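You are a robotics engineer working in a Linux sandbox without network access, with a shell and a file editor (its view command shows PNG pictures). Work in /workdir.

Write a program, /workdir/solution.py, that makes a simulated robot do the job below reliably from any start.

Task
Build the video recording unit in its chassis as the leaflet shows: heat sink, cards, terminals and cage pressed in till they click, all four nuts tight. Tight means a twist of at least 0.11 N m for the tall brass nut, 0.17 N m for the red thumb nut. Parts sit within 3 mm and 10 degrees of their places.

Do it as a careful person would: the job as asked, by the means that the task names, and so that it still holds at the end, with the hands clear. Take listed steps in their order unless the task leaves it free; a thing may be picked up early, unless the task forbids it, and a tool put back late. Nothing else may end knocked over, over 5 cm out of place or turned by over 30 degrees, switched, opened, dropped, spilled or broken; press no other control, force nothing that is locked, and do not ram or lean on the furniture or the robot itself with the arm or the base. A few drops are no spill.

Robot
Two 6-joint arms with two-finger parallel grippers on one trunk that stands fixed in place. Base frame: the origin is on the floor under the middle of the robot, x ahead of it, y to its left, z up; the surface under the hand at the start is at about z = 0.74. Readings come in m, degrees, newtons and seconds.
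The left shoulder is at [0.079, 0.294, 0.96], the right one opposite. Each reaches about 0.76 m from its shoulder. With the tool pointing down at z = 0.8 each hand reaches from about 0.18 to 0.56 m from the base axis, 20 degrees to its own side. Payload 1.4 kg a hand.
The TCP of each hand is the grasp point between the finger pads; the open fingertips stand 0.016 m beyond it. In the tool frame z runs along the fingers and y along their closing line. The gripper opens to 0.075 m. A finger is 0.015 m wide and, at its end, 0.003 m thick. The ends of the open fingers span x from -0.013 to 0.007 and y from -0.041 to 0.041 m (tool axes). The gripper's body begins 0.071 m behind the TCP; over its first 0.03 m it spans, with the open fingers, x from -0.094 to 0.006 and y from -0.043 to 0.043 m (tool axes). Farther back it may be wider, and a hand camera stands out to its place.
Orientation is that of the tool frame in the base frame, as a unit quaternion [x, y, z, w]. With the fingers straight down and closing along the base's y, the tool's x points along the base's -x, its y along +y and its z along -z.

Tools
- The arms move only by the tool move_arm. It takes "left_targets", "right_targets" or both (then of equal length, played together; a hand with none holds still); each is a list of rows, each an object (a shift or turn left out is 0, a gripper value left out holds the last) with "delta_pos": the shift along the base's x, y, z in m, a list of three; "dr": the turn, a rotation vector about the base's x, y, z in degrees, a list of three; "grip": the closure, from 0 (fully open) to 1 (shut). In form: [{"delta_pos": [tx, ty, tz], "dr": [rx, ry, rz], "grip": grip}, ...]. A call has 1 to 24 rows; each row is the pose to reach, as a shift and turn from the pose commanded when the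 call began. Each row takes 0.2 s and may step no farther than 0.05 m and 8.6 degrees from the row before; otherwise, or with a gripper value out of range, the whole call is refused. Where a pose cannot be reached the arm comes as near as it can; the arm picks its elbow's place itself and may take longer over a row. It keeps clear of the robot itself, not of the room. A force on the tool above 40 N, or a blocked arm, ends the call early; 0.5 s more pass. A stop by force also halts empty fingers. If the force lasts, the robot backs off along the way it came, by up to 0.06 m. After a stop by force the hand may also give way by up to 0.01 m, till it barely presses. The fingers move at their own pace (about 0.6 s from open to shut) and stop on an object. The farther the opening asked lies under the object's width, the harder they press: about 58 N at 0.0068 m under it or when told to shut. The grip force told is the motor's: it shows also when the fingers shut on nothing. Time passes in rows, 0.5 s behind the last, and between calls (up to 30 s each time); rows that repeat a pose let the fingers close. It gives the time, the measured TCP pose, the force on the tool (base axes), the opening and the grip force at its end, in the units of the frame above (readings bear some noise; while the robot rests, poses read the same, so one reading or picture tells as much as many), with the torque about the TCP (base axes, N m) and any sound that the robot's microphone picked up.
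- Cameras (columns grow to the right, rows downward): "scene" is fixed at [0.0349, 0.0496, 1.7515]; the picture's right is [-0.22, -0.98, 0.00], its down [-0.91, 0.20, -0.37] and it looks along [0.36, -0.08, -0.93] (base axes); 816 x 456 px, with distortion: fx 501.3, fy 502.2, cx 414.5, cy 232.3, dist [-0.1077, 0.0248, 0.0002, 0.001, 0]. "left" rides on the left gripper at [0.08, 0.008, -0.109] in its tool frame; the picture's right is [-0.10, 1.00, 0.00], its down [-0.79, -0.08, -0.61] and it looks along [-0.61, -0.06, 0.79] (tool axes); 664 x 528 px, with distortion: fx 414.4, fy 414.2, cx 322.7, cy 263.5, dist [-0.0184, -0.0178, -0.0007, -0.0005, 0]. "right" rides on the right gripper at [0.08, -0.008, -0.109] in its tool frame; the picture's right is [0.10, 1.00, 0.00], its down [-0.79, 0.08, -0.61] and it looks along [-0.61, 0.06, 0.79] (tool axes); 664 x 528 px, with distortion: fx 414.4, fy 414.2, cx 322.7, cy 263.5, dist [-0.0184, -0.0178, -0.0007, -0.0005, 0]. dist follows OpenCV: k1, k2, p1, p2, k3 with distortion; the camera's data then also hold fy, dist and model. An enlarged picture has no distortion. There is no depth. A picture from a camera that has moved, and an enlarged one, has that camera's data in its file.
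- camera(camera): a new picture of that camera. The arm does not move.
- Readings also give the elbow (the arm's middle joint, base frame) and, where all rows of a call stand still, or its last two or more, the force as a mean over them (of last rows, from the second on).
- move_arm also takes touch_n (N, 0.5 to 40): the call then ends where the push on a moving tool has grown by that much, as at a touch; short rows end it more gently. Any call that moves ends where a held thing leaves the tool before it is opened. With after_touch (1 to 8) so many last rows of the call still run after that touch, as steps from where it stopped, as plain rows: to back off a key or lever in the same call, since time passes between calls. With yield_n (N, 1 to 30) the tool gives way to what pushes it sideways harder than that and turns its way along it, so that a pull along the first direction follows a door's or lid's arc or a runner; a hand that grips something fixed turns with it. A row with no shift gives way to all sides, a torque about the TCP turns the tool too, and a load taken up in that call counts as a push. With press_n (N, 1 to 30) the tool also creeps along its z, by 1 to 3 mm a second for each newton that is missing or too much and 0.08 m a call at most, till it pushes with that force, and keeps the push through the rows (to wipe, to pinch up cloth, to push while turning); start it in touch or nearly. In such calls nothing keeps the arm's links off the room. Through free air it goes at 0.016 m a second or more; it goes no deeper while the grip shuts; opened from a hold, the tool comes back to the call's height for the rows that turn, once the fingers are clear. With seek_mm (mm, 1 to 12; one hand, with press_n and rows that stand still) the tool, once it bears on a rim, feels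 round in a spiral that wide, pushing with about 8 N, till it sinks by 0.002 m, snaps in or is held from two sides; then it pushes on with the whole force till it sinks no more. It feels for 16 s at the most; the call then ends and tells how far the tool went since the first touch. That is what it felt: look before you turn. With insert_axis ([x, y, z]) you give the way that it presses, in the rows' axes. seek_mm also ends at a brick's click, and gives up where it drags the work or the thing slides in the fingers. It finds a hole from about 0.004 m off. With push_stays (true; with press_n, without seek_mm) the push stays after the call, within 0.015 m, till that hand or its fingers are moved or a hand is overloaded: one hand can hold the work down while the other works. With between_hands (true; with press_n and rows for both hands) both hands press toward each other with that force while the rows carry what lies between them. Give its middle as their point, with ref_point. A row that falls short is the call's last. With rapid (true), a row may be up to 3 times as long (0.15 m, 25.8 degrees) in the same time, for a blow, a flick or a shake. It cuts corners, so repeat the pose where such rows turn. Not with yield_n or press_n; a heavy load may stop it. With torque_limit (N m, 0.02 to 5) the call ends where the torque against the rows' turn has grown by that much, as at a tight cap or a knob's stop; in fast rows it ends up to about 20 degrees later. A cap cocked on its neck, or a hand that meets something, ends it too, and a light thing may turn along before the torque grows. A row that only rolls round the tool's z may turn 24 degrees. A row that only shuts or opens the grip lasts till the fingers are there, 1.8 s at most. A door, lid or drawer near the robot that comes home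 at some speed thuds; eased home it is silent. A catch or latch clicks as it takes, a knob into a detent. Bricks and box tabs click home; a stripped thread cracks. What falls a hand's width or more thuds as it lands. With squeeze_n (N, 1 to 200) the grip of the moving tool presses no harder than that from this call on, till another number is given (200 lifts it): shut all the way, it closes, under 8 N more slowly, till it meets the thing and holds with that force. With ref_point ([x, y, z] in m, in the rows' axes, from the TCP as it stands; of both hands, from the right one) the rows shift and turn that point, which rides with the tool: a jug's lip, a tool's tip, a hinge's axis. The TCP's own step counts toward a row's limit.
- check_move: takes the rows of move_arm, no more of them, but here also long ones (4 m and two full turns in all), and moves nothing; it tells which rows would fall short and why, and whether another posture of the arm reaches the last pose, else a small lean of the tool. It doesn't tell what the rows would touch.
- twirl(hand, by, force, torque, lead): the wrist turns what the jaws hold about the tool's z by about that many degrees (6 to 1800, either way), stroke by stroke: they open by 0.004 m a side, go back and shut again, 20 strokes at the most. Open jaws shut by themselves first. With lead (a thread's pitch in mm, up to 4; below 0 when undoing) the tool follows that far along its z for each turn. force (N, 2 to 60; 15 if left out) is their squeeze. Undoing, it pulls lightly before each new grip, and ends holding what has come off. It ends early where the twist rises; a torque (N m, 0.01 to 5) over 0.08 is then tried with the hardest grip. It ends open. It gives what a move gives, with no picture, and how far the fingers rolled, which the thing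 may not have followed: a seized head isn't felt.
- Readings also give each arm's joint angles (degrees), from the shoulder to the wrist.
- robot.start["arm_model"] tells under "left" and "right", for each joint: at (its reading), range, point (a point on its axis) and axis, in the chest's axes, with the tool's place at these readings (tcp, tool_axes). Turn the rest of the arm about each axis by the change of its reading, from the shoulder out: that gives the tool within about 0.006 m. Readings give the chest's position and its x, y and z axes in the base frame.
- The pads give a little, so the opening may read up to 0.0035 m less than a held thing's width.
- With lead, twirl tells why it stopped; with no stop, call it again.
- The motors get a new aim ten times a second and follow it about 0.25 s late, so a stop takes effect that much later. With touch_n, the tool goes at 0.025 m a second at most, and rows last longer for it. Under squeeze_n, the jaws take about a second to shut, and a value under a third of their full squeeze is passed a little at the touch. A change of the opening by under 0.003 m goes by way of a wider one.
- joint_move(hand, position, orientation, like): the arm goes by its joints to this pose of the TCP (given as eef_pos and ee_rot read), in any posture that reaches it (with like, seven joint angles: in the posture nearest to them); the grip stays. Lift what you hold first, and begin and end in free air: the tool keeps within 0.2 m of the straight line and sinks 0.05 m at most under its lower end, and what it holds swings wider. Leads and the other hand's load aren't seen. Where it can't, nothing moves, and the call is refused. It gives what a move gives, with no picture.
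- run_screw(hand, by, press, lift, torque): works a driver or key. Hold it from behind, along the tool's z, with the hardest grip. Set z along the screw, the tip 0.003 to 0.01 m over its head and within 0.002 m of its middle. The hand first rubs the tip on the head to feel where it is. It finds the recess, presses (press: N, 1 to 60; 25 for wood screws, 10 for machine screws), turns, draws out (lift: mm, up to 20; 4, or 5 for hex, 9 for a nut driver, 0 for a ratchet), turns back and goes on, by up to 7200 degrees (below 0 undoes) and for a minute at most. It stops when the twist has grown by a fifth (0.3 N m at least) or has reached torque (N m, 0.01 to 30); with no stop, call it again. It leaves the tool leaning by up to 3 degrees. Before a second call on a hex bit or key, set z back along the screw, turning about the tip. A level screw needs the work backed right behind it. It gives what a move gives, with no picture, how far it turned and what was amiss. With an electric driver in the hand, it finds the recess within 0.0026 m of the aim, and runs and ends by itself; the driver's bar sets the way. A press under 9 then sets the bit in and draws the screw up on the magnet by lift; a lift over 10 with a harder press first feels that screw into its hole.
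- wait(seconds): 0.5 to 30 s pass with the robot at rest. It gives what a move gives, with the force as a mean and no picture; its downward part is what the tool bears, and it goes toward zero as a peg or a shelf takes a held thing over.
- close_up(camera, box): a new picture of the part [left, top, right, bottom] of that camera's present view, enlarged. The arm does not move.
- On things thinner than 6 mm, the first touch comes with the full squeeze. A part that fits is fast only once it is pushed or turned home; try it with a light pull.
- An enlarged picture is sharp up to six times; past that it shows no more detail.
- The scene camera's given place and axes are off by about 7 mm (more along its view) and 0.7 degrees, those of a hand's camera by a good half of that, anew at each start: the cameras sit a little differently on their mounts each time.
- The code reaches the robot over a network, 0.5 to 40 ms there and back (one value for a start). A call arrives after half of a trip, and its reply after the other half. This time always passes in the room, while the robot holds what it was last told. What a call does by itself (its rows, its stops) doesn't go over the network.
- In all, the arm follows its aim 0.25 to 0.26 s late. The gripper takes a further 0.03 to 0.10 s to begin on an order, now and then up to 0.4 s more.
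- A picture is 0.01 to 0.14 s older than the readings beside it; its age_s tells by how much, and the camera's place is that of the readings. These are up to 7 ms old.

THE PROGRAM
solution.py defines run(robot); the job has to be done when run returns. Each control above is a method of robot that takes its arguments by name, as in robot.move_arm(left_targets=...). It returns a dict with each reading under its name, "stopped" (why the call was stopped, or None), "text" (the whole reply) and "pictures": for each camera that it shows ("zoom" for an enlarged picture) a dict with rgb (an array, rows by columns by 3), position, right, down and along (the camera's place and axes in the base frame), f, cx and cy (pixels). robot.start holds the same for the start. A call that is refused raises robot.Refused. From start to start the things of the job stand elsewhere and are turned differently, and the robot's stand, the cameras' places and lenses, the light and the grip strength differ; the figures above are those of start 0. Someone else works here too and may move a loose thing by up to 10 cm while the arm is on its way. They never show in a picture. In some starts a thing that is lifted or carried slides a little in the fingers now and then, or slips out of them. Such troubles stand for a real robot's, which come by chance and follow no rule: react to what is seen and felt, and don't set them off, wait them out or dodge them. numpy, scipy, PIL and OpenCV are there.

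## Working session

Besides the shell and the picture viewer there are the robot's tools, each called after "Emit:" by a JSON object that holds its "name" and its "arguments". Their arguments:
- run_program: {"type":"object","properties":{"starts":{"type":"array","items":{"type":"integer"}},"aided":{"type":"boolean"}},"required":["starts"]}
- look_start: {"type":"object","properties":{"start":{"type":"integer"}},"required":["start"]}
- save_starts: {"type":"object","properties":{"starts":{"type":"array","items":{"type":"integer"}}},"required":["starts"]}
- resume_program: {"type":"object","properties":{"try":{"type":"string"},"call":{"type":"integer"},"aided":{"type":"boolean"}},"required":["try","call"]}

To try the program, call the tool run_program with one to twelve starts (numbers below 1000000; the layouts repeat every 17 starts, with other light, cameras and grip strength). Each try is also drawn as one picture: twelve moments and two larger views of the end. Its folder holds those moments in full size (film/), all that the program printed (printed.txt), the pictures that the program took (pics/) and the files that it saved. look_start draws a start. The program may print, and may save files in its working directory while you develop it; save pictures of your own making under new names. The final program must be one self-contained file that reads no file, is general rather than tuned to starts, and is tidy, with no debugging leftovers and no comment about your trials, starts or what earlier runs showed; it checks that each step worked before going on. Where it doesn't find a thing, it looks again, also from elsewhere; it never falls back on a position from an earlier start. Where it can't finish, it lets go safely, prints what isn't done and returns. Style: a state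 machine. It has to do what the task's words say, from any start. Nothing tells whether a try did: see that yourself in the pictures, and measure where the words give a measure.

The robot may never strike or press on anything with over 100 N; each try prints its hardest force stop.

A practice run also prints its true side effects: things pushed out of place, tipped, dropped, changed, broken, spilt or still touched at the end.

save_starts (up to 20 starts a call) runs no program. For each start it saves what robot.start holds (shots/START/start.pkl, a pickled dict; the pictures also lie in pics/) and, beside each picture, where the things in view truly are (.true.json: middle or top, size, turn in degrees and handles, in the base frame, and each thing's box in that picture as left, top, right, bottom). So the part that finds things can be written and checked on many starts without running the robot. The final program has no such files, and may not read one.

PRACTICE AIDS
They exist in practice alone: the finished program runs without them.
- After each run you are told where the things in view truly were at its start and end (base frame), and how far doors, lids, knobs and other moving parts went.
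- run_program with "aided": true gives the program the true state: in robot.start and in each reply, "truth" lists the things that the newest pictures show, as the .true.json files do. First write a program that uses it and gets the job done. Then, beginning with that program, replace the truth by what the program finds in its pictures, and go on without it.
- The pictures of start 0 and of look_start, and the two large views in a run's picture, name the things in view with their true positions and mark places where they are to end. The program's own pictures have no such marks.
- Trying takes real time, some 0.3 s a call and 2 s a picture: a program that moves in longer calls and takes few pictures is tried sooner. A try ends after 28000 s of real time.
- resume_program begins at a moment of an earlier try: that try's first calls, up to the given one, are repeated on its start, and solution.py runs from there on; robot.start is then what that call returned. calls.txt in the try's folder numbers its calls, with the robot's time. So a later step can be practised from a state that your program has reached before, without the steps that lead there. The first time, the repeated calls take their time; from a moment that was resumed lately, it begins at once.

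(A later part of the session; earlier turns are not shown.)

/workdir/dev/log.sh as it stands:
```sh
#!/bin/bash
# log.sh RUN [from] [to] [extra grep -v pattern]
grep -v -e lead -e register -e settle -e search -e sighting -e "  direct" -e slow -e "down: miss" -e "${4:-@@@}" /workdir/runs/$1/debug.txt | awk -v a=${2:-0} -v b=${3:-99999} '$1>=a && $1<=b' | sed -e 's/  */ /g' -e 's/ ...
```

```bash
cd /workdir && cat src/l_hands.py src/m_nuts.py src/e_world.py
```

```text
# ------------------------------------------------------------------------------------------- taking and putting

SQUEEZE, EMPTY = 50.0, 0.6


def within_reach(arm, T, point=(0, 0, 0)):
    """The tool pose, leant about a point of the tool as little as the arm needs to take it."""
    waist = np.radians(arm.readings(T)[0])
    poses = np.array([turned(T, sign * a * at(np.sin(waist), -np.cos(waist), 0), apply(T, point))
                      for a in np.arange(0, 25, 0.5) for sign in (1, -1)])
    spare = np.minimum(arm.reach(poses), 0.75 * LEEWAY)
    return poses[spare.argmax()]


def above(arm, relief, T, least, shell, room):
    """The lowest tool pose, at least so high above T, at which a shell has that much room."""
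    point = foot_of(arm, T) if arm.load else 0 * Z
    for height in np.arange(least, 160, 4):
        lifted = within_reach(arm, shifted(T, height * Z), point)
        if relief.room(lifted[None], shell)[0] > room:
            break
    return lifted


def widest_gap(arm, relief, T, width, most):
    """How far each finger can stand off a part without coming near other things."""
    gaps = np.arange(1.0, min(most, (WIDEST - width) / 2) + 0.1, 0.5)
    rooms = np.array([relief.room(T[None], hand_shell(arm.side, width + 2 * g))[0] for g in gaps])
    return gaps[np.argmax(np.minimum(gaps, rooms + 0.5) + 0.01 * gaps)]


def way_down(arm, relief, T, height):
    """The sideways shift that leaves the hand and its load the most room as they come down to a height over T."""
    shifts = np.array([0 * X] + [r * spin(a * Z) @ X for r in (4, 8) for a in range(0, 360, 45)])
    rooms = [relief.room(np.array([shifted(T, shift + h * Z) for h in np.arange(height, height + 90, 12)]), arm.shell()).min()
             for shift in shifts]
    return shifts[np.argmax(np.minimum(rooms, 6) - 0.1 * np.linalg.norm(shifts, axis=1))]


def feasible(arm, relief, T, width):
    """Whether the arm can take a tool pose with the fingers that far apart."""
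    return arm.reach(T[None])[0] > 0.5 and relief.room(T[None], hand_shell(arm.side, width) * np.float32([1, 1, 1, 0]))[0] > -0.3


def rise(arm, height):
    arm.settle(within_reach(arm, shifted(arm.T, height * Z)), 5, 2)


def look_at(bench, arm, thing):
    """A picture enlarged to the place where a part was last known to lie."""
    return bench.look(arm, around(thing.middle, 1.4 * thing.model.radius + 5))[0]


def descend(arm, tool, height):
    """Comes straight down to a tool pose from that high above it."""
    arm.settle(within_reach(arm, shifted(tool, height * Z)))
    arm.glide([tool], 5.0)
    for _ in range(2):
        if arm.miss(tool)[2] > -3.5 and np.abs(arm.miss(tool)).max() > 1.3:
            arm.glide([tool])
    debug(f"  at grip: miss {arm.miss(tool).round(1)} {gap(tool, arm.T)[1]:.1f} force {arm.force}")  #d
    if np.abs(arm.miss(tool)).max() > 3:
        raise Trouble("the fingers did not get round the part")


def shut_on(arm, width):
    return max(width - 3.3, 0.25 * width) < arm.width < width + 2.5


def take(bench, arm, thing, move):
    """From above the part: goes down round it, shuts the fingers and lifts it."""
    tool, model = move.start @ move.pick, thing.model
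    arm.opening = move.width + 2 * widest_gap(arm, bench.relief(thing), tool, move.width, 6)
    tips = apply(tool, FINGER_TIP)[:, 2].min()
    descend(arm, tool, apply(move.start, model.corners)[:, 2].max() + 6 - tips)
    x, _, z, _, turn, _ = difference(inv(move.start @ move.grip) @ arm.T, HERE)
    arm.close(SQUEEZE)
    debug(f"  closed: width {arm.width:.1f} of {move.width:.1f} squeeze {arm.squeeze} miss {arm.miss(tool).round(1)}")  #d
    askew = angle(move.pick[:3, 1], move.grip[:3, 1])
    if not shut_on(arm, move.width + 0.2 * askew):
        raise Trouble(f"the fingers did not close on the {thing.kind}")
    bench.things.remove(thing)
    arm.load = Thing(thing.kind, inv(move.grip @ pose((x, 0, z), spin(turn * Y))))
    arm.anchor = arm.load.T
    rise(arm, 22 + 0.017 * askew * model.radius)


def look_at_load(bench, arm):
    """Learns from one pair of pictures where the arm is and how the part sits in its fingers.
    Tells whether the part has slid from where the fingers took it."""
    load, model, T = arm.load, arm.load.model, arm.T
    if arm.width < EMPTY:
        raise Trouble(f"the {load.kind} has slipped out")
    view, _ = bench.look(arm, around(apply(T, load.middle), 1.3 * model.radius + 14))
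    covers = arm.cover()[:1] + bench.covers(view.T[:3, 3], apply(T, load.middle), model.radius + 10)
    view.T, covers = arm.mount, [(other, inv(arm.T) @ where) for other, where in covers]
    blurs, tcp = (1.2, 0.8, 0.5, 0.3, max(0.22, model.radius / 300)), np.zeros(3)
    tilt = 0.35 if arm.width < 30 else 1.0
    found = fit(model, [view], load.T, trust((1.2, 0.2, 1.2), (tilt, 2.5, tilt)), blurs, covers, tcp, arm.anchor)
    starts = slide(model, view, [turned(load.T, a * Y, tcp) for a in range(-30, 31, 6)], 14, 0.7, covers)[:3]
    other = max([found] + [fit(model, [view], start, trust((5, 0.25, 5), (tilt, 12, tilt)), blurs, covers, tcp, arm.anchor)
                           for _, start in starts], key=lambda f: f.score)
    slid = other.score > found.score + 0.06 and evidence(model, other, view, covers) > 1.15 * evidence(model, found, view, covers)
    debug(f"  held {found.score:.2f}/{other.score:.2f} e{evidence(model, found, view, covers):.0f}/{evidence(model, other, view, covers):.0f} from anchor {difference((other if slid else found).T @ inv(arm.anchor), HERE).round(1)}", "SLID" * slid)  #d
    load.T = other.T if slid else found.T
    arm.anchor = load.T if slid else arm.anchor
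    snap(f"held {found.score:.2f}/{other.score:.2f}", view, [(model, load.T), (bench.unit(), inv(arm.T))], covers + [(model, load.T)])  #d
    return slid


def foot_of(arm, T=None):
    """The point of the tool's frame that is level with the load's lowest point and under its middle, now or at T."""
    T = arm.T if T is None else T
    held, model = T @ arm.load.T, arm.load.model
    return apply(inv(T), [*apply(held, model.middle)[:2], apply(held, model.corners)[:, 2].min()])


def hold_at(arm, goal, height=0.0):
    """The tool pose that holds the load so far above a pose."""
    return shifted(like(arm.load.kind, goal, arm.T @ arm.load.T), height * Z) @ inv(arm.load.T)


def load_offset(arm, goal):
    """The shift and turn by which the load is off a pose."""
    held = arm.T @ arm.load.T
    return difference(held, like(arm.load.kind, goal, held))


def push(arm, T, force, slant=0.0):
    """Presses the load down with a force, slanted by a share of the hand's lean, while the tool keeps to T."""
    foot = foot_of(arm)
    done = arm.steer([arm.posture(T, force * unit(slant * T[:3, 2] - (1 - slant) * Z), foot)], 0, 0)
    debug(f"   push {force:.0f}: off {(-arm.miss(T, foot)).round(1)} turn {difference(arm.T, T)[3:].round(1)} F {arm.force} w {arm.width:.1f} {arm.heard}")  #d
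    return done


def wiggle(arm, T, force, sideways):
    """Rubs the load round a pose under a light push, so that it finds its way in."""
    foot = foot_of(arm)
    pulls = [spin(a * Z) @ X * sideways * min(a / 900, (1440 - a) / 120, 1) for a in range(60, 1441, 60)]
    arm.steer([arm.posture(T, pull - force * Z, foot) for pull in pulls], 0)
    debug(f"   wiggle: off {(-arm.miss(T, foot)).round(1)} turn {difference(arm.T, T)[3:].round(1)} {arm.heard}")  #d


def withdraw(bench, arm):
    """Rises clear with empty fingers and opens them."""
    arm.unload()
    arm.settle(above(arm, bench.relief(), arm.T, 20, hand_shell(arm.side, WIDEST), 3), 5, 2)
    arm.open(WIDEST)


def part_fingers(bench, arm, but=None):
    """Stops pressing and opens the fingers as far as there is room."""
    arm.steer([arm.q], 0)
    width = arm.width + 1.2
    arm.open(width + 2 * widest_gap(arm, bench.relief(but), arm.T, width, 5))


def let_go(bench, arm):
    """Opens the fingers. Gives the part as it should now lie."""
    thing = Thing(arm.load.kind, arm.T @ arm.load.T)
    arm.unload()
    part_fingers(bench, arm)
    bench.things.append(thing)
    return thing

# ----------------------------------------------------------------------------------------------- turning the nuts

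STROKE_STEP, LONGEST_STROKE, NUT_GAP = 3.75, 105.0, 3.0
TIGHT = {"brass nut": 0.11, "red nut": 0.17}
THREAD, FREE_TURN = 4.5, 1800


class Stroke:
    """The tool poses of a clockwise turn about a nut's axis, and the arm that makes it."""

    def __init__(self, arm, tools, width, nut):
        self.arm, self.tools, self.width, self.nut = arm, tools, width, nut
        self.degrees = STROKE_STEP * (len(tools) - 1)

    def postures(self, order, force=(0, 0, 0)):
        tools = self.tools[::order]
        steps = sorted({1, *range(1, len(tools), 2), len(tools) - 1})
        return [self.arm.posture(tools[k], force, apply(inv(tools[k]), self.nut)) for k in steps]

    def regrip(self):
        """Opens the fingers, turns back round the nut and shuts them."""
        arm = self.arm
        if arm.slipped:
            stopped_at = arm.T
            arm.open(self.width + 2 * NUT_GAP)
            arm.learn_aim(stopped_at)
            debug("   after slip", difference(arm.T, stopped_at).round(1))  #d
        aims = [arm.aim] + arm.rows(self.postures(-1))
        if not arm.send(aims + aims[-1:] * 2, [self.width + 2 * NUT_GAP] * (len(aims) + 1) + [0], False):
            raise Trouble("the arm was stopped at the nut")

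    def turn(self, stages=1):
        """Turns the nut in so many stages, or till the fingers slip. Gives the twist (N m) that it bears after each."""
        arm, postures, twists = self.arm, np.array(self.postures(1, -1.5 * Z)), []
        if not shut_on(arm, self.width):
            raise Trouble("the fingers did not close on the nut")
        for stage in np.array_split(postures, min(stages, len(postures))):
            if not arm.steer(stage, checked=False) and not arm.slipped:
                raise Trouble("the arm was stopped at the nut")
            twists.append(arm.moment[2] + np.cross(arm.T[:3, 3] - self.nut, arm.force)[2] / 1000)
            if arm.slipped:
                break
        return np.array(twists)


def longest_run(free):
    """The indices of the longest unbroken run of true values round a circle."""
    ends = np.flatnonzero(np.diff(np.r_[0, free, free, 0])).reshape(-1, 2)
    return np.arange(*max(ends, key=np.ptp, default=(0, 0)))[:len(free)] % len(free)


def best_stroke(arms, relief, kind, place, prices):
    """The longest and safest turn that one of the arms can make at a nut."""
    grips, most = grips_of(kind), int(LONGEST_STROKE / STROKE_STEP) + 1
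    nuts = np.array([pose(place, spin(-a * Z)) for a in np.arange(0, 360, STROKE_STEP)])
    useful = (grips.poses[:, 2, 2] < -0.5) & (grips.poses[:, 1, 1] > 0) & (grips.group % 2 == 0)
    useful &= grips.cost < grips.least(grips.cost)[grips.group] + 0.35
    best, stroke = 0, None
    for (side, arm), number in itertools.product(arms.items(), np.flatnonzero(useful)):
        tools, width = nuts @ grips.poses[number], grips.width[number]
        spare = arm.reach(tools) - LEEWAY
        for rough in (True, False):
            if (spare > 0).sum() * STROKE_STEP + 30 < best:
                spare[:] = 0
            room = relief.room(tools[spare > 0], hand_shell(side, width + 2 * NUT_GAP, rough))
            spare[spare > 0] = np.minimum(spare[spare > 0], 3 * (room - 0.7))
        for least, bonus in ((0, 0), (2, 12), (5, 24), (10, 30)):
            run = longest_run(spare > least)
            run = run[max(len(run) - most, 0) // 2:][:most]
            worth = STROKE_STEP * (len(run) - 1) + bonus - 10 * (grips.cost[number] + prices[side])
            if len(run) > 3 and worth > best:
                best, stroke = worth, Stroke(arm, tools[run], width, np.array(place))
    return stroke

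# ------------------------------------------------------------------------------------------------- free space

GRID_LOW, GRID_SIZE = np.array([-620, -700]), np.array([960, 1400])
RINGS = (0, 1, 2, 3, 5, 8, 12, 18)
HERE = np.eye(4)


def stamp(heights, model, T):
    """Raises a height map (tenths of a mm, one cell for each mm) to the top of a model."""
    for solid in model.solids:
        corners = apply(T, solid.corners)[:, :2] - GRID_LOW
        low, high = (np.clip(np.round(v).astype(int), 0, GRID_SIZE) for v in (corners.min(0), corners.max(0) + 1))
        x, y = np.ogrid[low[0]:high[0], low[1]:high[1]]
        top, bottom = np.full((x.size, y.size), 1e3), -1e3
        for a, b, c, d in solid.planes @ inv(T):
            level = -(a * (x + GRID_LOW[0]) + b * (y + GRID_LOW[1]) + d - 0.3 * np.hypot(a, b))
            if c >= -1e-6:
                top = np.minimum(top, level / max(c, 1e-6))
            else:
                bottom = np.maximum(bottom, level / c)
        window = heights[low[0]:high[0], low[1]:high[1]]
        window[:] = np.maximum(window, np.where(top > bottom, 10 * top, -1e4))


@functools.cache
def bare_heights():
    heights = np.full(GRID_SIZE, 10 * TABLE_Z, np.int16)
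    heights[:int(TABLE_FRONT) - GRID_LOW[0] - 15] = -2000
    stamp(heights, KIT, HERE)
    stamp(heights, SURROUNDINGS, HERE)
    return heights


def ground(points):
    """The height of the mat or the table at these places."""
    x, y = np.asarray(points)[..., 0], np.asarray(points)[..., 1]
    return np.where((x > MAT[0][0]) & (x < MAT[0][1]) & (y > MAT[1][0]) & (y < MAT[1][1]), 0.0, TABLE_Z)


class Relief:
    """The highest thing within each of some distances from every place on the table."""

    def __init__(self, things, alone=False):
        heights = np.zeros(GRID_SIZE, np.int16) if alone else bare_heights().copy()
        for model, T in things:
            stamp(heights, model, T)
        levels = [heights]
        for r in range(1, RINGS[-1] + 1):
            heights = cv2.dilate(heights, cv2.getStructuringElement((cv2.MORPH_CROSS, cv2.MORPH_RECT)[r % 2], (3, 3)))
            if r in RINGS:
                levels.append(heights)
        self.levels = cv2.merge(levels).reshape(-1, len(RINGS))

    @staticmethod
    def cells(points):
        x, y = (np.clip(points[..., k] + (0.5 - GRID_LOW[k]), 0, GRID_SIZE[k] - 1).astype(np.int32) for k in (0, 1))
        return x * GRID_SIZE[1] + y

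    def height(self, points, ring=0):
        return self.levels[self.cells(points), ring] / 10

    def clearance(self, points):
        """How far points are from the nearest thing, up to the widest ring; negative under a surface."""
        over = points[..., 2:].astype(np.float32) - np.float32(0.1) * self.levels.take(self.cells(points), 0)
        nearest = np.minimum(over[..., 0], RINGS[-1])
        for k in range(1, len(RINGS)):
            nearest = np.minimum(nearest, np.maximum(over[..., k], RINGS[k - 1] + 0.5))
        return nearest

    def room(self, poses, shell):
        """The least clearance, beyond their allowances, of a shell's points at each of a stack of poses."""
        result = [np.zeros(0)]
        count = max(60000 // len(shell), 1)
        for k in range(0, len(poses), count):
            T = np.asarray(poses[k:k + count], np.float32)
            points = shell[:, :3] @ T[:, :3, :3].transpose(0, 2, 1) + T[:, None, :3, 3]
            result.append((self.clearance(points) - shell[:, 3]).min(1))
        return np.concatenate(result)

    def shows(self, eye, points):
        """Whether points are in plain sight from the eye."""
        way = eye - points
        probes = points + np.arange(12, 160, 7)[:, None, None] * way
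        return (self.height(probes, 2) < probes[..., 2]).all(0)


def surface(solids, spacing):
    """Points spread over the faces of solids."""
    points = []
    for solid in solids:
        for a, b, c in solid.corners[ConvexHull(solid.corners).simplices]:
            n = int(2 * max(np.linalg.norm(b - a), np.linalg.norm(c - a)) / spacing) + 1
            u, v = np.array([(i, j) for i in range(n + 1) for j in range(n + 1 - i)]).T[..., None] / n
            points.append(a + u * (b - a) + v * (c - a))
    ridges = along([ridge for solid in solids for ridge in solid.ridges()], spacing)[0]
    points = np.vstack([ridges, *points])
    first = np.unique(np.floor(points / spacing), axis=0, return_index=True)[1]
    return np.vstack([solid.corners for solid in solids] + [points[first]])


def shell_of(points, allowance):
    return np.c_[points, np.broadcast_to(allowance, len(points))].astype(np.float32)


@functools.cache
def hand_parts(side, rough):
    """Points on one finger and on the rest of the hand, each with the clearance that it needs at the least."""
    finger, body = finger_solids(0)[len(FINGER) - 1:], body_solids(side)
    if rough:
        points = [np.unique(np.vstack([s.corners for s in solids]), axis=0) for solids in (finger[:4], body[:1] + body[3:])]
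        points[0] = np.vstack([points[0], along([r for s in finger[:4] for r in s.ridges() if np.ptp(r[:, 2]) > 1], 9)[0]])
    else:
        points = [np.vstack([surface(finger[:2], 3), surface(finger[2:], 7)]), surface(body, 9)]
    return [shell_of(p, np.interp(-p[:, 2], (-16, 0, 15, 60, 200), (0, 0.3, 1.5, 3.5, 6))) for p in points]


def hand_shell(side, width, rough=False):
    finger, body = hand_parts(side, rough)
    finger = finger + np.float32([0, width / 2, 0, 0])
    return np.vstack([finger, finger * np.float32([1, -1, 1, 1]), body])
```

```bash
cd /workdir && cat src/k_plan.py
```

```text
# ---------------------------------------------------------------------------------------------- choosing grasps

# Where each part may be gripped: closing axis, the box between the two faces, and what such a grip costs extra.
HANDLES = {
    "board": [(1, (-12, 6), (-30, -18), (2, 14.7), 0), (0, (-12, 6), (-30, -18), (2, 14.7), 0.5),
              (1, (-12, 12), (37.8, 46.2), (2, 8.6), 7), (0, (-42.2, -33.8), (-16, 16), (2, 8.7), 7)],
    "brass nut": [(1, (-0.5, 0.5), (-8, 8), (13.5, 21.5), 0)],
    "red nut": [(1, (-0.5, 0.5), (-12, 12), (5.5, 13.5), 0)],
    "coin cell": [(1, (-7.5, 7.5), (-1.6, 1.6), (2, 19), 0)],
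    "heat sink": [(1, (-16, 16), (-16, 16), (0, 18.3), 0), (0, (-16, 16), (-16, 16), (0, 18.3), 0.7)],
    "power card": [(1, (-8, 8), (-5, 5), (10.8, 28.8), 0), (0, (-21, 21), (-1, 1), (0, 32), 0.5)],
    "memory card": [(1, (-1, 1), (-27, 27), (0, 28), 0.5), (0, (-2.2, 2.2), (-12, 12), (10, 25), 0)],
    "terminal": [(1, (-5, 5), (-12, 12), (6, 18), 0), (0, (-5, 5), (-12, 12), (6, 18), 0)],
    "fan": [(1, (-5, 5), (-20, 20), (0, 40), 0), (0, (-5, 5), (-20, 20), (0, 40), 0.5)],
    "filter": [(1, (-1.5, 1.5), (-20, 20), (0, 56), 0.5), (0, (-1.5, 1.5), (-15, 15), (42, 56), 0)],
    "cage": [(1, (-22, 22), (-1.9, 1.9), (20, 40), 0), (1, (-20, 20), (-27, 27), (5, 22), 2)],
    "disk": [(1, (-25, 25), (-7.5, 7.5), (40, 70), 0)],
    "lid": [(0, (-14, 14), (-24, 24), (66, 83), 0)]}
# More handles, for parts that lie awkwardly.
SPARE_HANDLES = {
    "brass nut": [(2, (-4, 4), (-4, 4), (0, 22), 2)], "red nut": [(2, (-4, 4), (-4, 4), (0, 14), 2)],
    "coin cell": [(0, (-10, 10), (-1.6, 1.6), (9.5, 10.5), 2)], "heat sink": [(2, (-16, 16), (-16, 16), (0, 18.3), 1)],
    "power card": [(2, (-12, 12), (-1, 1), (0, 32), 1)], "memory card": [(2, (-1, 1), (-14, 14), (0, 28), 1)],
    "terminal": [(2, (-3, 3), (-11, 11), (0, 18), 1)], "filter": [(2, (-1.5, 1.5), (-14, 14), (0, 56), 1)],
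    "disk": [(2, (-25, 25), (-7.5, 7.5), (0, 70), 2), (1, (20, 50), (-7.5, 7.5), (40, 70), 2)]}
# The axes that may point up when a part is laid down on the way, and the holders that keep it upright.
RESTS = {"board": [Z], "brass nut": [Z, X, -Z], "red nut": [Z, X, -Z], "coin cell": [Y], "heat sink": [Z, X, Y],
         "power card": [Y], "memory card": [X], "terminal": [Z, X, Y], "fan": [Z, X], "filter": [X], "cage": [Z, Y],
         "disk": [X], "lid": [Z]}
STANDS = {"power card": ["power card"], "memory card": ["memory card"], "coin cell": ["coin cell"], "filter": ["filter"],
          "disk": ["disk a", "disk b"]}
LEAST_ROOM, REGRASP = 0.2, 6.0
# The levels of the fingertips on the lid's ribs, the middle of those ribs and the point between the lid's holes.
LID_GRIPS, LID_RIBS, LID_HOLES = (69.0, 71.5), at(0, 0, 76), at(0, POSTS[0][1], SHOULDER_Z - LID_Z)


class Grips:
    """Tool poses in a part's frame, with their widths and costs. Those of a group have the same orientation.
    Bold grips are more, and they make do with narrower margins."""

    def __init__(self, kind, bold, poses, width, cost, group):
        self.poses, self.width, self.cost, self.group = map(np.array, (poses, width, cost, group))
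        self.first = np.flatnonzero(np.diff(self.group, prepend=-1))
        self.bold, self.release_gap, self.leeway = (True, 0.2, 1.0) if bold else (False, 0.8, LEEWAY)
        self.pick_gap = 6.0 if kind == "lid" else 1.5 if bold else 3.0

    def least(self, values):
        return np.minimum.reduceat(values, self.first)

    def shell(self, side, width, rough):
        return hand_shell(side, width, rough) * np.float32([1, 1, 1, 0.35 if self.bold else 1])


@functools.lru_cache(2)
def grips_of(kind, bold=False):
    """All ways to lay the finger pads on a handle. A wide patch of contact is cheap
    if it lies near the part's middle and well inside the pads."""
    rows, depths, ample = [], (3, 4.5) * bold + (6, 8, 10, 12.5, 15, 18, 22, 27), 5.2 if "nut" in kind else 3.6
    for axis, *ranges, extra in HANDLES[kind] + SPARE_HANDLES.get(kind, []) * bold:
        closing, start = np.eye(3)[axis], -Z if axis < 2 else X
        face = np.array(list(itertools.product(*([np.mean(r)] if k == axis else np.linspace(*r, int(np.ptp(r)) + 1)
                                                 for k, r in enumerate(ranges)))))
        middle = face.mean(0)
        for sign, turn in itertools.product((1, -1), range(0, 360, 3 if axis < 2 else 9)):
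            z = spin(turn * closing) @ start
            if z[2] > -0.4 and kind in ALWAYS_UPRIGHT or turn and kind == "coin cell" and axis == 1:
                continue
            R = np.array([np.cross(sign * closing, z), sign * closing, z]).T
            local = (face - middle) @ R
            places = np.array([(x, 0, local[:, 2].min() + depth - 16) for depth in depths for x in (-6, -3, 0, 3, 6, 10, 14)])
            if kind == "lid":
                lowest = ((places[:, None] + FINGER_TIP) @ R[2]).min(1) + middle[2]
                places = np.vstack([places + (level - lowest[:, None]) * R[2] for level in LID_GRIPS])[::2]
            x, z = (local[:, k] - places[:, k, None] for k in (0, 2))
            inside = np.min([FINGER_FRONT - x, 16 - z, 0.755 * (x - FINGER[0][1] - 0.87 * (z - 16)), z + 13.5], 0)
            on, margin = inside > 1.5 - 0.9 * bold, np.sort(inside, 1)[:, -min(8, len(face) // 2)]
            count = np.maximum(on.sum(1), 1)
            centre = on @ face / count[:, None]
            spread = np.sqrt(np.maximum(on @ (face ** 2).sum(1) / count - (centre ** 2).sum(1), 1e-6))
            off, rim = np.linalg.norm(np.cross(centre - middle, start), axis=1), np.abs((on * x).sum(1) / count + 2)
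            cost = (2.6 / spread) ** 2 + (off / 7) ** 2 + (rim / 9) ** 2 + (np.maximum(ample - margin, 0) / 1.3) ** 2
            group = rows[-1][3] + 1 if rows else 0
            rows += [(pose(middle + R @ p, R), np.ptp(ranges[axis]), extra + c, group) for p, c in zip(places, cost) if c < 4.5 + 5.5 * bold]
    return Grips(kind, bold, *zip(*rows))


def twins(kind, T):
    """The poses in which a part looks just as at T. The side that is up counts as its top."""
    middle = MODELS[kind].middle
    if kind not in ROUND:
        poses = np.array([T @ pose(middle - S @ middle, S) for S in SYMMETRIES.get(kind, HALF_TURN[:1])])
        return poses[poses[:, 2, 2] > poses[:, 2, 2].max() - 0.4]
    poses = np.array([T @ turned(HERE, a * ROUND[kind], middle) for a in range(360)])
    if kind == "coin cell":
        return poses[::3]
    if abs(T[2, 2]) > 0.94:
        return poses[::10]
    level = np.abs(poses[:180, 2, 1]).argmin()
    return poses[(level + np.add.outer((0, 180), (0, -12, 12, -24, 24, -36, 36)).ravel()) % 360]


def like(kind, T, other):
    """The pose nearest to another one in which a part looks just as at T."""
    if kind not in ROUND:
        return min(twins(kind, T), key=lambda twin: gap(twin, other)[1])
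    middle, axis, now = MODELS[kind].middle, T[:3, :3] @ ROUND[kind], other[:3, :3] @ ROUND[kind]
    R = spin(swing(now, axis if axis @ now > 0 or kind != "coin cell" else -axis)) @ other[:3, :3]
    return pose(apply(T, middle) - R @ middle, R)


def slack(poses, point, tilts, lifts=(0,), axes=(X, Y)):
    """The poses, also tilted about a point and raised, and what each of these departures costs (a column)."""
    turns = [0 * X] + [sign * a * axis for a in tilts for axis in axes for sign in (1, -1)]
    ways = list(itertools.product(poses, turns, lifts))
    return (np.array([shifted(turned(T, turn, point), lift * Z) for T, turn, lift in ways]),
            np.array([[0.7 * np.linalg.norm(turn) + 0.6 * lift] for _, turn, lift in ways]))


def behind_trunk(arm, tools):
    """Whether the trunk stands between the hand's camera and the fingertips."""
    tools = arm.kit @ tools
    eye, tip = (tools @ arm.mount)[..., :3, 3] + 20 * Z, tools[..., :3, 3]
    return (eye[..., 0] < TRUNK_EDGE[0]) & (np.cross(tip - eye, at(TRUNK_EDGE[0], 0, TRUNK_EDGE[1] + 5) - eye)[..., 1] < 0)


def posture_cost(arm, tools, least=LEEWAY):
    """Joints near their limits, a leaning hand and a camera that looks along the table or at the trunk all cost."""
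    spare = arm.reach(tools)
    lean, sight = (np.degrees(np.arccos(np.clip(-tools[..., 2, :3] @ axis, -1, 1))) for axis in (Z, arm.mount[:3, 2]))
    cost = (np.maximum(12 - spare, 0) / 5.5) ** 2 + (lean / 60) ** 2 + (np.maximum(sight - 55, 0) / 16) ** 2
    cost += 4 * np.maximum(LEEWAY - spare, 0) + 4 * behind_trunk(arm, tools)
    return np.where((spare > least) & (lean < 70), cost, np.inf)


def room_cost(room):
    return np.where(room > LEAST_ROOM, (np.maximum(3 - room, 0) / 1.4) ** 2, np.inf)


class Site:
    """What it costs an arm to hold a part at any of some poses, and lift above them, with each grip.
    The costs start as lower bounds."""

    def __init__(self, arm, relief, grips, poses, gap_, wanted=True, extra=0.0, lift=0.0):
        self.arm, self.relief, self.grips, self.poses, self.gap = arm, relief, grips, poses, gap_
        self.base = np.full((len(poses), len(grips.cost)), np.inf)
        for row, T, more in zip(self.base, poses, np.broadcast_to(extra, self.base.shape)):
            tools = T @ grips.poses[grips.first]
            slope = np.degrees(np.arcsin(np.abs(tools[:, 2, 1]).clip(0, 1)))
            rough = np.where((slope < 32) & (leeway(arm.readings(tools)) > -6) & (tools[:, 2, 2] < -0.3), (slope / 16) ** 2, np.inf)
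            some = np.flatnonzero(np.isfinite(rough[grips.group]) & wanted)
            row[some] = posture_cost(arm, T @ grips.poses[some], grips.leeway) + rough[grips.group[some]] + more[some]
            if lift:
                row[some] += np.clip(1 - arm.reach(shifted(T, lift * Z) @ grips.poses[some]), 0, 12)
        self.cost, self.sure = self.base.copy(), ~np.isfinite(self.base)
        self.measure(*np.nonzero(~self.sure), True)

    def measure(self, k, i, rough=False):
        for width in np.unique(self.grips.width[i]):
            some = (self.grips.width[i] == width) & ~self.sure[k, i]
            a, b = k[some], i[some]
            room = self.relief.room(self.poses[a] @ self.grips.poses[b], self.grips.shell(self.arm.side, width + 2 * self.gap, rough))
            self.cost[a, b] = self.base[a, b] + room_cost(room)
            self.sure[a, b] = not rough


class InHand:
    """Stands for the site where a part was taken: only the grip nearest to the one that holds it is open."""

    def __init__(self, arm, grips):
        self.grips, self.poses = grips, [HERE]
        self.cost = np.full((1, len(grips.cost)), np.inf)
        self.sure = np.ones(self.cost.shape, bool)
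        if arm.load:
            tools = np.array([inv(T) @ arm.T for T in twins(arm.load.kind, arm.T @ arm.load.T)])[:, None, :3]
            apart = (((tools - grips.poses[:, :3]) * (30, 30, 30, 1)) ** 2).sum((2, 3))
            self.cost[0, apart.min(0).argmin()] = 0

    def measure(self, k, i):
        pass


def cheapest(sites, extra=0.0, bound=np.inf):
    """The cheapest grip that serves at all the sites: its cost, its number and the part's pose at each site."""
    for batch in range(20, 400, 10):
        total = sites[0].grips.cost + extra + sum(site.cost.min(0) for site in sites)
        best = np.argsort(total)[:batch]
        best = best[total[best] < bound]
        choices = [site.cost[:, best].argmin(0) for site in sites]
        sure = np.all([site.sure[k, best] for site, k in zip(sites, choices)], 0)
        if not len(best):
            break
        n = sure.argmax()
        if sure[n] and total[best[n]] < total[best[0]] + 0.3:
            return total[best[n]], best[n], [site.poses[k[n]] for site, k in zip(sites, choices)]
        for site, k in zip(sites, choices):
            site.measure(k, best)
    return np.inf, None, None


def on_ground(model, R):
    """The pose with that orientation in which the part touches z = 0 with its middle over the origin."""
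    return pose(-(R @ model.middle) * (1, 1, 0) - (model.corners @ R[2]).min() * Z, R)


def free_places(relief, corners, hollow, rng):
    """Frames on level ground, spread over the table, in which the outline of some corners meets nothing."""
    level = np.min([ground(FIELD + 9 * d) for d in (X, -X, Y, -Y)], 0)
    blocked = (relief.height(FIELD, 5) > level + 0.5) | (FIELD[..., 0] < TABLE_FRONT + 15) | (FIELD[..., 0] > MAT[0][1] + 20)
    reach = int(np.linalg.norm(corners[:, :2], axis=1).max() / FIELD_CELL) + 1
    places = []
    for R in (spin(a * Z) for a in range(0, 360, 15)):
        foot = np.zeros((2 * reach + 1,) * 2, np.float32)
        outline = cv2.convexHull(np.round((corners @ R.T)[:, 1::-1] / FIELD_CELL + reach).astype(np.int32))
        cv2.drawContours(foot, [outline], 0, 1, 1 if hollow else -1)
        free = cv2.filter2D(np.pad(np.float32(blocked), 1, constant_values=1), -1, foot, borderType=cv2.BORDER_REPLICATE)[1:-1, 1:-1] < 0.5
        margin = np.minimum(cv2.distanceTransform(np.uint8(free), cv2.DIST_L2, 3), 4)[free]
        spots = FIELD[free][np.argsort(rng.random(len(margin)) - margin)]
        spots = spots[np.unique(np.floor(spots[:, 0] / 25) * 100 + np.floor(spots[:, 1] / 25), return_index=True)[1]]
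        places += [pose(spot + ground(spot) * Z, R) for spot in spots]
    return rng.permutation(np.reshape(places, (-1, 4, 4)))


class Rest:
    """One way of putting a part down, and the places (frames on the ground) where there is room for it."""

    def __init__(self, kind, relief, rng, up=None, holder=None):
        model, R = MODELS[kind], np.eye(3) if holder else spin(swing(up, Z))
        self.model, self.holder, self.T = model, holder, on_ground(model, R)
        angles = np.array([(0, 0, 0)] + [a * axis for axis in (X, Y) for a in (-6, -3, 3, 6)], float)
        angles = angles[:1] if model.radius > 45 else angles * (0.7 if holder else 1)
        self.leans = np.array([on_ground(model, spin(a) @ R) for a in angles])
        self.leans[:, :2, 3] *= not holder
        self.lean_costs = (np.linalg.norm(angles, axis=1, keepdims=True) / (3 if holder else 5)) ** 2
        if holder:
            self.places = np.array([pose((*HOLDERS[holder][0], 0), R) for R in HALF_TURN])
            if (relief.height(self.places[:1, :3, 3]) > 1).any():
                self.places = self.places[:0]
            return
        self.places = free_places(relief, apply(self.T, model.corners), kind == "lid", rng)[:450]

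    def ground_costs(self, grips):
        """For each grip: what the ground and the part itself make it cost to take the part up, and to put it down."""
        costs = []
        for T in self.leans:
            tools, cost = T @ grips.poses, np.full(len(grips.cost), np.inf)
            for width in np.unique(grips.width):
                some = (grips.width == width) & (np.abs(tools[:, 2, 1]) < 0.02) & (tools[:, 2, 2] < -0.3)
                shell = grips.shell("left", width, True)
                cost[some] = room_cost((tools[some, 2, :3] @ shell[:, :3].T - shell[:, 3]).min(1) + tools[some, 2, 3])
            costs.append(cost)
        up, relief = np.full(len(grips.cost), np.inf), Relief([(self.model, self.T)], alone=True)
        for width, rough in itertools.product(np.unique(grips.width), (True, False)):
            some = (grips.width == width) & np.isfinite(costs[0] if rough else up)
            up[some] = room_cost(relief.room(self.T @ grips.poses[some], grips.shell("left", width + 2 * grips.pick_gap, rough)))
        return up, np.min(costs + self.lean_costs, 0)

    def place_costs(self, arm, relief, grips, useful):
        """Rough costs for each place and each useful group of grips."""
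        costs = np.full((len(self.places), len(grips.first)), np.inf)
        tools = self.places[:, None] @ self.T @ grips.poses[grips.first[useful]]
        some = posture_cost(arm, tools)
        free = np.isfinite(some)
        tools = tools[free]
        tools[:, 2, 3] += 6
        some[free] += np.where(relief.room(tools, hand_shell(arm.side, 30, True)[::5]) > 0, 0, np.inf)
        costs[:, useful] = some
        return costs


class Move:
    """An arm takes a part at start, with the tool at pick, and holds it with the tool at grip (both in the part's
    frame). It carries the part to end: its seat, a holder or the ground. Let go there, the part comes to rest."""

    def __init__(self, side, grips, number, thing, start, end, onto, rest):
        self.side, self.grip, self.width = side, grips.poses[number], grips.width[number]
        self.start, self.end, self.onto, self.rest = like(thing.kind, thing.T, start), end, onto, rest
        self.pick = inv(self.start) @ start @ self.grip


def rests_of(kind, before, relief, rng):
    """The ways to put a part down. The holder that it stood in before is none of them."""
    rests = [Rest(kind, relief, rng, up=up) for up in RESTS[kind]]
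    rests += [Rest(kind, before, rng, holder=name) for name in STANDS.get(kind, ())]
    return [rest for rest in rests if len(rest.places)]


def plan(bench, arms, thing, seat, prices, rng):
    """The next move that brings a part toward its seat. prices: extra costs for each arm, a regrasp and a direct move."""
    least, move = plan_with(grips_of(thing.kind), bench, arms, thing, seat, prices, rng)
    if least > 20:
        cost, other = plan_with(grips_of(thing.kind, True), bench, arms, thing, seat, prices, rng)
        if cost + 7 < least:
            return cost + 7, other
    return least, move


def plan_with(grips, bench, arms, thing, goal, prices, rng):
    kind, relief, loose = thing.kind, bench.relief(thing), grips.bold and goal.fastening != "thread"
    if kind == "lid":
        starts, askew = slack([thing.T], apply(thing.T, LID_RIBS), (4, 8, 12, 16) * loose, axes=[thing.T[:3, 1]])
    else:
        starts, askew = slack(twins(kind, thing.T), thing.middle, (4,) * loose)
    goals, awry = slack(twins(kind, pose(goal.place)), goal.place + LID_HOLES * (kind == "lid"), (3,) * loose,
                        (0, min(goal.depth - 2.5, 6))[:1 + (loose and not goal.fastening)])
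    if kind == "memory card":
        awry = awry + (np.maximum(np.degrees(np.arccos(-grips.poses[:, 2, 2].clip(-1, 1))) - 38, 0) / 6) ** 2
    pick = {side: Site(arm, bench.relief(), grips, starts, grips.pick_gap, extra=prices[side] + askew)
            if thing in bench.things else InHand(arm, grips) for side, arm in arms.items()}
    seat = {side: Site(arm, relief, grips, goals, grips.release_gap, extra=awry, lift=goal.headroom) for side, arm in arms.items()}
    least, move = np.inf, None
    for side in arms:
        cost, number, poses = cheapest([pick[side], seat[side]], prices["direct"], least)
        if cost < least:
            least, move = cost, Move(side, grips, number, thing, *poses, "seat", pose(goal.place))
    debug(f"  direct {least:.1f}; pick", [round(cheapest([s])[0], 1) for s in pick.values()], "seat", [round(cheapest([s])[0], 1) for s in seat.values()])  #d
    step = prices["regrasp"]
    if least < step + 3:
        return least, move
    rests = rests_of(kind, bench.relief(), relief, rng)
    grounds = [rest.ground_costs(grips) for rest in rests]
    tables = [{side: rest.place_costs(arm, relief, grips, np.isfinite(grips.least(down))) for side, arm in arms.items()}
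              for rest, (_, down) in zip(rests, grounds)]

    def over_places(table, costs):
        return np.min([(table[side] + grips.least(grips.cost + costs[side])).min(1) for side in arms], 0)

    onward = {side: np.full(len(grips.cost), np.inf) for side in arms}
    for again in range(3):
        ahead = [over_places(table, {side: up + np.minimum(seat[side].cost.min(0), onward[side]) for side in arms})
                 for table, (up, _) in zip(tables, grounds)]
        for side in arms if again < 2 and rests else ():
            onward[side] = step + prices["delay"] + np.min([down + (table[side] + value[:, None]).min(0)[grips.group]
                                              for table, value, (_, down) in zip(tables, ahead, grounds)], 0)
    offers = sorted((total, n, j) for n, (table, value, (_, down)) in enumerate(zip(tables, ahead, grounds))
                    for j, total in enumerate(step + value + over_places(table, {s: down + pick[s].cost.min(0) for s in arms})))
    good = 0
    for total, n, j in offers[:70]:
        if total > least - 0.5 or good >= 12:
            break
        rest, (up, down) = rests[n], grounds[n]
        place, first, then = rest.places[j], (np.inf, None), np.inf
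        for side, arm in arms.items():
            site = Site(arm, relief, grips, place @ rest.leans, grips.pick_gap, np.isfinite(down + pick[side].cost.min(0)), rest.lean_costs)
            cost, number, poses = cheapest([pick[side], site], bound=min(first[0], least - step))
            if cost < first[0]:
                first = cost, Move(side, grips, number, thing, *poses, rest.holder or "ground", place @ rest.T)
        for side, arm in arms.items() if first[1] else ():
            site = Site(arm, relief, grips, (place @ rest.T)[None], grips.pick_gap, np.isfinite(up), 0.5 * (side != first[1].side))
            then = min(then, cheapest([site, seat[side]], up, then)[0])
            then = min(then, cheapest([site], up + onward[side], then)[0])
        good += np.isfinite(then)
        if first[0] + step + then < least:
            least, move = first[0] + step + then, first[1]
    return least, move
```

```bash
cd /workdir && dev/log.sh 028_start52 60 145 | head -90; cat dev/off.py dev/pic.py dev/pt.py
```

```text
 60 84.4 true [-253.0, -38.2, 20.0] yaw -177.0 tilt 0 [0.0, 40.0]
 60 84.4 MOVED right [0.5 -1.3 -0.4 0. -0.1 -0.]
 62 85.4 true [-253.0, -38.2, 20.0] yaw -177.0 tilt 0 [0.0, 40.0]
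 62 85.4 seen 0.66 c0.85 s1.00 moved 2.2 0.3
 67 91.9 at grip: miss [-0.3 0.1 0.9] 0.1 force [0.8 0.8 -0.1]
 68 92.9 closed: width 2.7 of 3.8 squeeze 53.6 miss [-0.5 0.3 0.9]
 73 100.5 true [-12.0, -63.2, 51.0] yaw 91.0 tilt 0 [31.0, 71.0]
 73 100.5 held 0.59/0.59 e143/143 from anchor [-0.3 -0. 0.4 0.1 -0.1 0.1] 
 76 102.7 true [-3.0, -60.2, 41.0] yaw 90.0 tilt 0 [21.0, 62.0]
 76 102.7 held 0.59/0.59 e144/146 from anchor [-0. 0. 0.1 0.1 0.1 0.1] 
 77 105.5 lowered to 3.0: [0.1 0.7 1.7 0.1 -0.3 0.1] 
 80 108.2 push 2: off [-0.9 0.9 0.8] turn [0.1 0.2 0.] F [-3.2 -1.9 1.2] w 2.7 
 82 108.2 true [0.0, -60.2, 27.0] yaw 90.0 tilt 0 [7.0, 47.0]
 82 108.2 held 0.62/0.62 e135/138 from anchor [-0.1 -0. 0.2 0.1 0. 0.1] 
 82 108.2 seen at [0.1 -0.2 1.1 0. 0. -0.2]
 84 110.5 push 6: off [-0.3 1.1 -1.2] turn [0.2 0. 0.1] F [5.2 2.4 6.] w 2.7 snap
 86 112.7 UNSTEADY right [-0.2 -0.3 0.9 -0.7 0.1 -0.1] [0.7 -1.8 -0.6 0.1 -0.1 -0.1]
 91 118.1 == lid [0. 0. 20.]
 91 118.1 plan 46.0 right w28 lean 20>18 onto ground [0. -218. 41.] > [-158. -178. 0.]
 94 125.4 true [0.0, -218.2, 41.0] yaw 89.0 tilt 0 [0.0, 83.0]
 94 125.4 seen 0.91 c0.87 s0.78 moved 1.2 0.3
 97 129.6 at grip: miss [0.5 0. 0.9] 0.3 force [2.7 0.6 1.9]
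 98 130.5 closed: width 28.9 of 28.0 squeeze 54.2 miss [0.5 -0.1 0.8]
 99 132.3 TROUBLE in carry: no free way for the arm
 100 134.4 !! move_arm stopped in row 1 (right hand): the held thing left the tool; the commanded pose is now the measured one
 101 135.5 TROUBLE in recover: the arm was stopped
 108 141.5 plan 46.1 right w28 lean 19>18 onto ground [-1. -221. 41.] > [-160. -178. 0.]
 112 146.6 true [-1.0, -221.2, 41.0] yaw 89.0 tilt 0 [0.0, 83.0]
 112 146.6 seen 0.90 c0.88 s0.81 moved 1.0 0.3
 119 154.2 at grip: miss [-1.8 0.8 -3.5] 0.6 force [6.6 0.1 0.]
 119 154.2 TROUBLE in grip: the fingers did not get round the part
 122 157.5 plan 46.2 right w28 lean 20>18 onto ground [-1. -221. 42.] > [-162. -178. 0.]
 125 160.2 true [-1.0, -221.2, 41.0] yaw 89.0 tilt 0 [0.0, 83.0]
 125 160.2 seen 0.90 c0.88 s0.81 moved 0.2 0.1
 127 163.4 at grip: miss [0.5 0.3 0.9] 0.1 force [-3.9 -0.3 0.5]
 128 164.3 closed: width 29.0 of 28.0 squeeze 53.8 miss [-0.4 0.9 0.8]
 132 169.1 TROUBLE in carry: no free way for the arm
 134 173.1 TROUBLE in carry: no free way for the arm
 136 176.9 plan 39.5 right w28 lean 18>18 onto ground [-1. -222. 42.] > [-162. -178. 0.]
 136 176.9 TROUBLE in carry: no free way for the arm
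 137 181.6 TROUBLE in carry: no free way for the arm
 138 184.1 TROUBLE in carry: no free way for the arm
 139 187.1 TROUBLE in carry: no free way for the arm
 140 190.3 TROUBLE in carry: no free way for the arm
 141 193.2 plan 39.5 right w28 lean 18>18 onto ground [-1. -222. 42.] > [-158. -178. 0.]
 141 193.2 TROUBLE in carry: no free way for the arm
 142 197.7 TROUBLE in carry: no free way for the arm
 143 200.9 TROUBLE in carry: no free way for the arm
 144 203.7 TROUBLE in carry: no free way for the arm
 145 207.0 TROUBLE in carry: no free way for the arm
import sys,time,json,os; sys.path.insert(0,'/workdir/dev')
import runner
from runner import *
globals().update({k:v for k,v in S.__dict__.items() if not k.startswith('_') and k!='run'})
S.debug=lambda *a:print(*a);S.snap=S.trace=lambda *a:None
from data import KIND,verdict
def truth(n):
    seen={}
    for c in ['scene','left','right']:
        for t in json.load(open(f'/workdir/shots/{n%17}/pics/000_{c}.true.json'))['things']: seen[(t['name'],tuple(t['centre']))]=t
    T=list(seen.values());K=np.array(next(t for t in T if t['name']=='dust filter')['centre'])*1000+(195,-17.85,0);K[2]=750
    return T,K
"""Program pictures with calibrated world poses."""
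import sys;sys.path.insert(0,'/workdir/dev')
from runner import *
import functools
S.debug=lambda *a:None;S.snap=lambda *a:None;S.trace=lambda *a:None
@functools.lru_cache(4)
def state(f): return restore(f)
def job_at(run,n,after=True):
    F=sorted(glob.glob(f'/workdir/runs/{run}/states/*.pkl'));N=[int(os.path.basename(f)[:4]) for f in F]
    return state(next((f for f,k in zip(F,N) if k>=n),F[-1]) if after else [f for f,k in zip(F,N) if k<=n][-1])
@functools.cache
def index(run):
    F=sorted((f for f in glob.glob(f'/workdir/runs/{run}/pics/*.json') if not os.path.basename(f).startswith('000')),key=lambda f:int(os.path.basename(f).split('_')[0]))
    N=[int(l.split()[0]) for l in open(f'/workdir/runs/{run}/calls.txt') if l.split()[-1] in('camera','close_up')]
    assert len(F)==len(N),(len(F),len(N))
    return dict(zip(N,F))
def view_of(run,n):
    I=index(run);f=I[n];p=json.load(open(f));p['rgb']=np.array(Image.open(f[:-4]+'png').convert('RGB'))
    v=S.View(p);j=job_at(run,n);side=[s for s in [g.split('_')[-1][:-5] for k,g in I.items() if k<=n] if s!='zoom'][-1]
    a=j.arms[side];a.read=v.told@S.inv(a.told_mount);a.q=S.joints(side,a.read);a.local=S.HERE;v.T=a.T@a.mount
    return v,a,j
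"""Offline planner test: pt.py 0,1,2 [kinds] [v]"""
import sys; sys.path.insert(0,'/workdir/dev')
from off import *
from builtins import print
def bench_of(n):
    f=f'runs/012_start{n}/end.pkl'
    if not os.path.exists(f): f=sorted(glob.glob(f'runs/019_start{n}/states/*next_step.pkl'))[0]
    job=restore(f);b=job.bench;T,K=truth(n)
    for a in job.arms.values(): a.wary=0
    for t in list(b.things):
        if t.kind!='red nut' and t.kind not in KEPT_IN.values() and min([verdict(S,t.kind,t.T,x,K)[0] for x in T if KIND.get(x['name'])==t.kind],default=0)>25: b.things.remove(t)
    if n==3: b.things.append(Thing('red nut',pose((-281,-148,-10)),None))
    if n==13: b.things.append(Thing('red nut',pose((-272,-200,-10)),None))
    return job,b,K
def upto(n,k):
    job,b,K=bench_of(n)
    for seat in LEAFLET[:k]:
        if b.loose(seat.kind): th=b.loose(seat.kind)[0];th.T=pose(seat.place);th.seated=True
    return job,b
PR=dict(left=0,right=0,regrasp=6,direct=0,delay=1)
if __name__=='__main__':
    only=sys.argv[2].split(',') if len(sys.argv)>2 and sys.argv[2] else None;V=len(sys.argv)>3
    S.debug=lambda *a:out.append(' '.join(map(str,a)).replace('np.float64','').replace('  ','')) if V else None
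    for n in map(int,sys.argv[1].split(',')):
        job,b,K=bench_of(n);rng=np.random.default_rng(0);t0=time.time();line=[]
        for i,seat in enumerate(LEAFLET):
            kind=seat.kind
            if not b.loose(kind): line.append(kind[:4]+'?');continue
            th=b.loose(kind)[0];out=[];worst=0
            for k in range(6 if not only or str(i) in only else 0):
                c,m=plan(b,job.arms,th,seat,dict(PR,delay=1+4*k),rng);worst=max(worst,c)
                if m is None: out.append('FAIL at %s up %s'%(th.middle.round(),th.T[2,:3]));break
                A,E=m.start@m.pick,m.end@m.grip
                out.append('%.0f%s w%d %d>%d%s'%(c,m.side[0]+('~%d'%angle(m.end[:3,2],Z) if m.onto=='seat' and kind not in ROUND and angle(m.end[:3,2],Z)%90>1 else ''),m.width,angle(A[:3,2],-Z),angle(E[:3,2],-Z),(' e%d/%d s%d'%(job.arms[m.side].readings(A)[2],job.arms[m.side].readings(E)[2],angle((E@job.arms[m.side].mount)[:3,2],-Z)))+(' ask%d'%angle(m.pick[:3,1],m.grip[:3,1]))*(angle(m.pick[:3,1],m.grip[:3,1])>1)+('' if m.onto=='seat' else ' '+m.onto[:4]+str(m.end[:2,3].round()))))
                if m.onto=='seat': break
                th.T=m.rest
            th.T=pose(seat.place);th.seated=True
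            if out and (worst>float(os.environ.get('OVER',9)) or only): line.append(f'{i}'+kind[:4]+'['+'; '.join(out)+']')
        print('==',n,(K-(560,-13,750)).round()[:2],*line,'%.0fs'%(time.time()-t0),flush=True)
```

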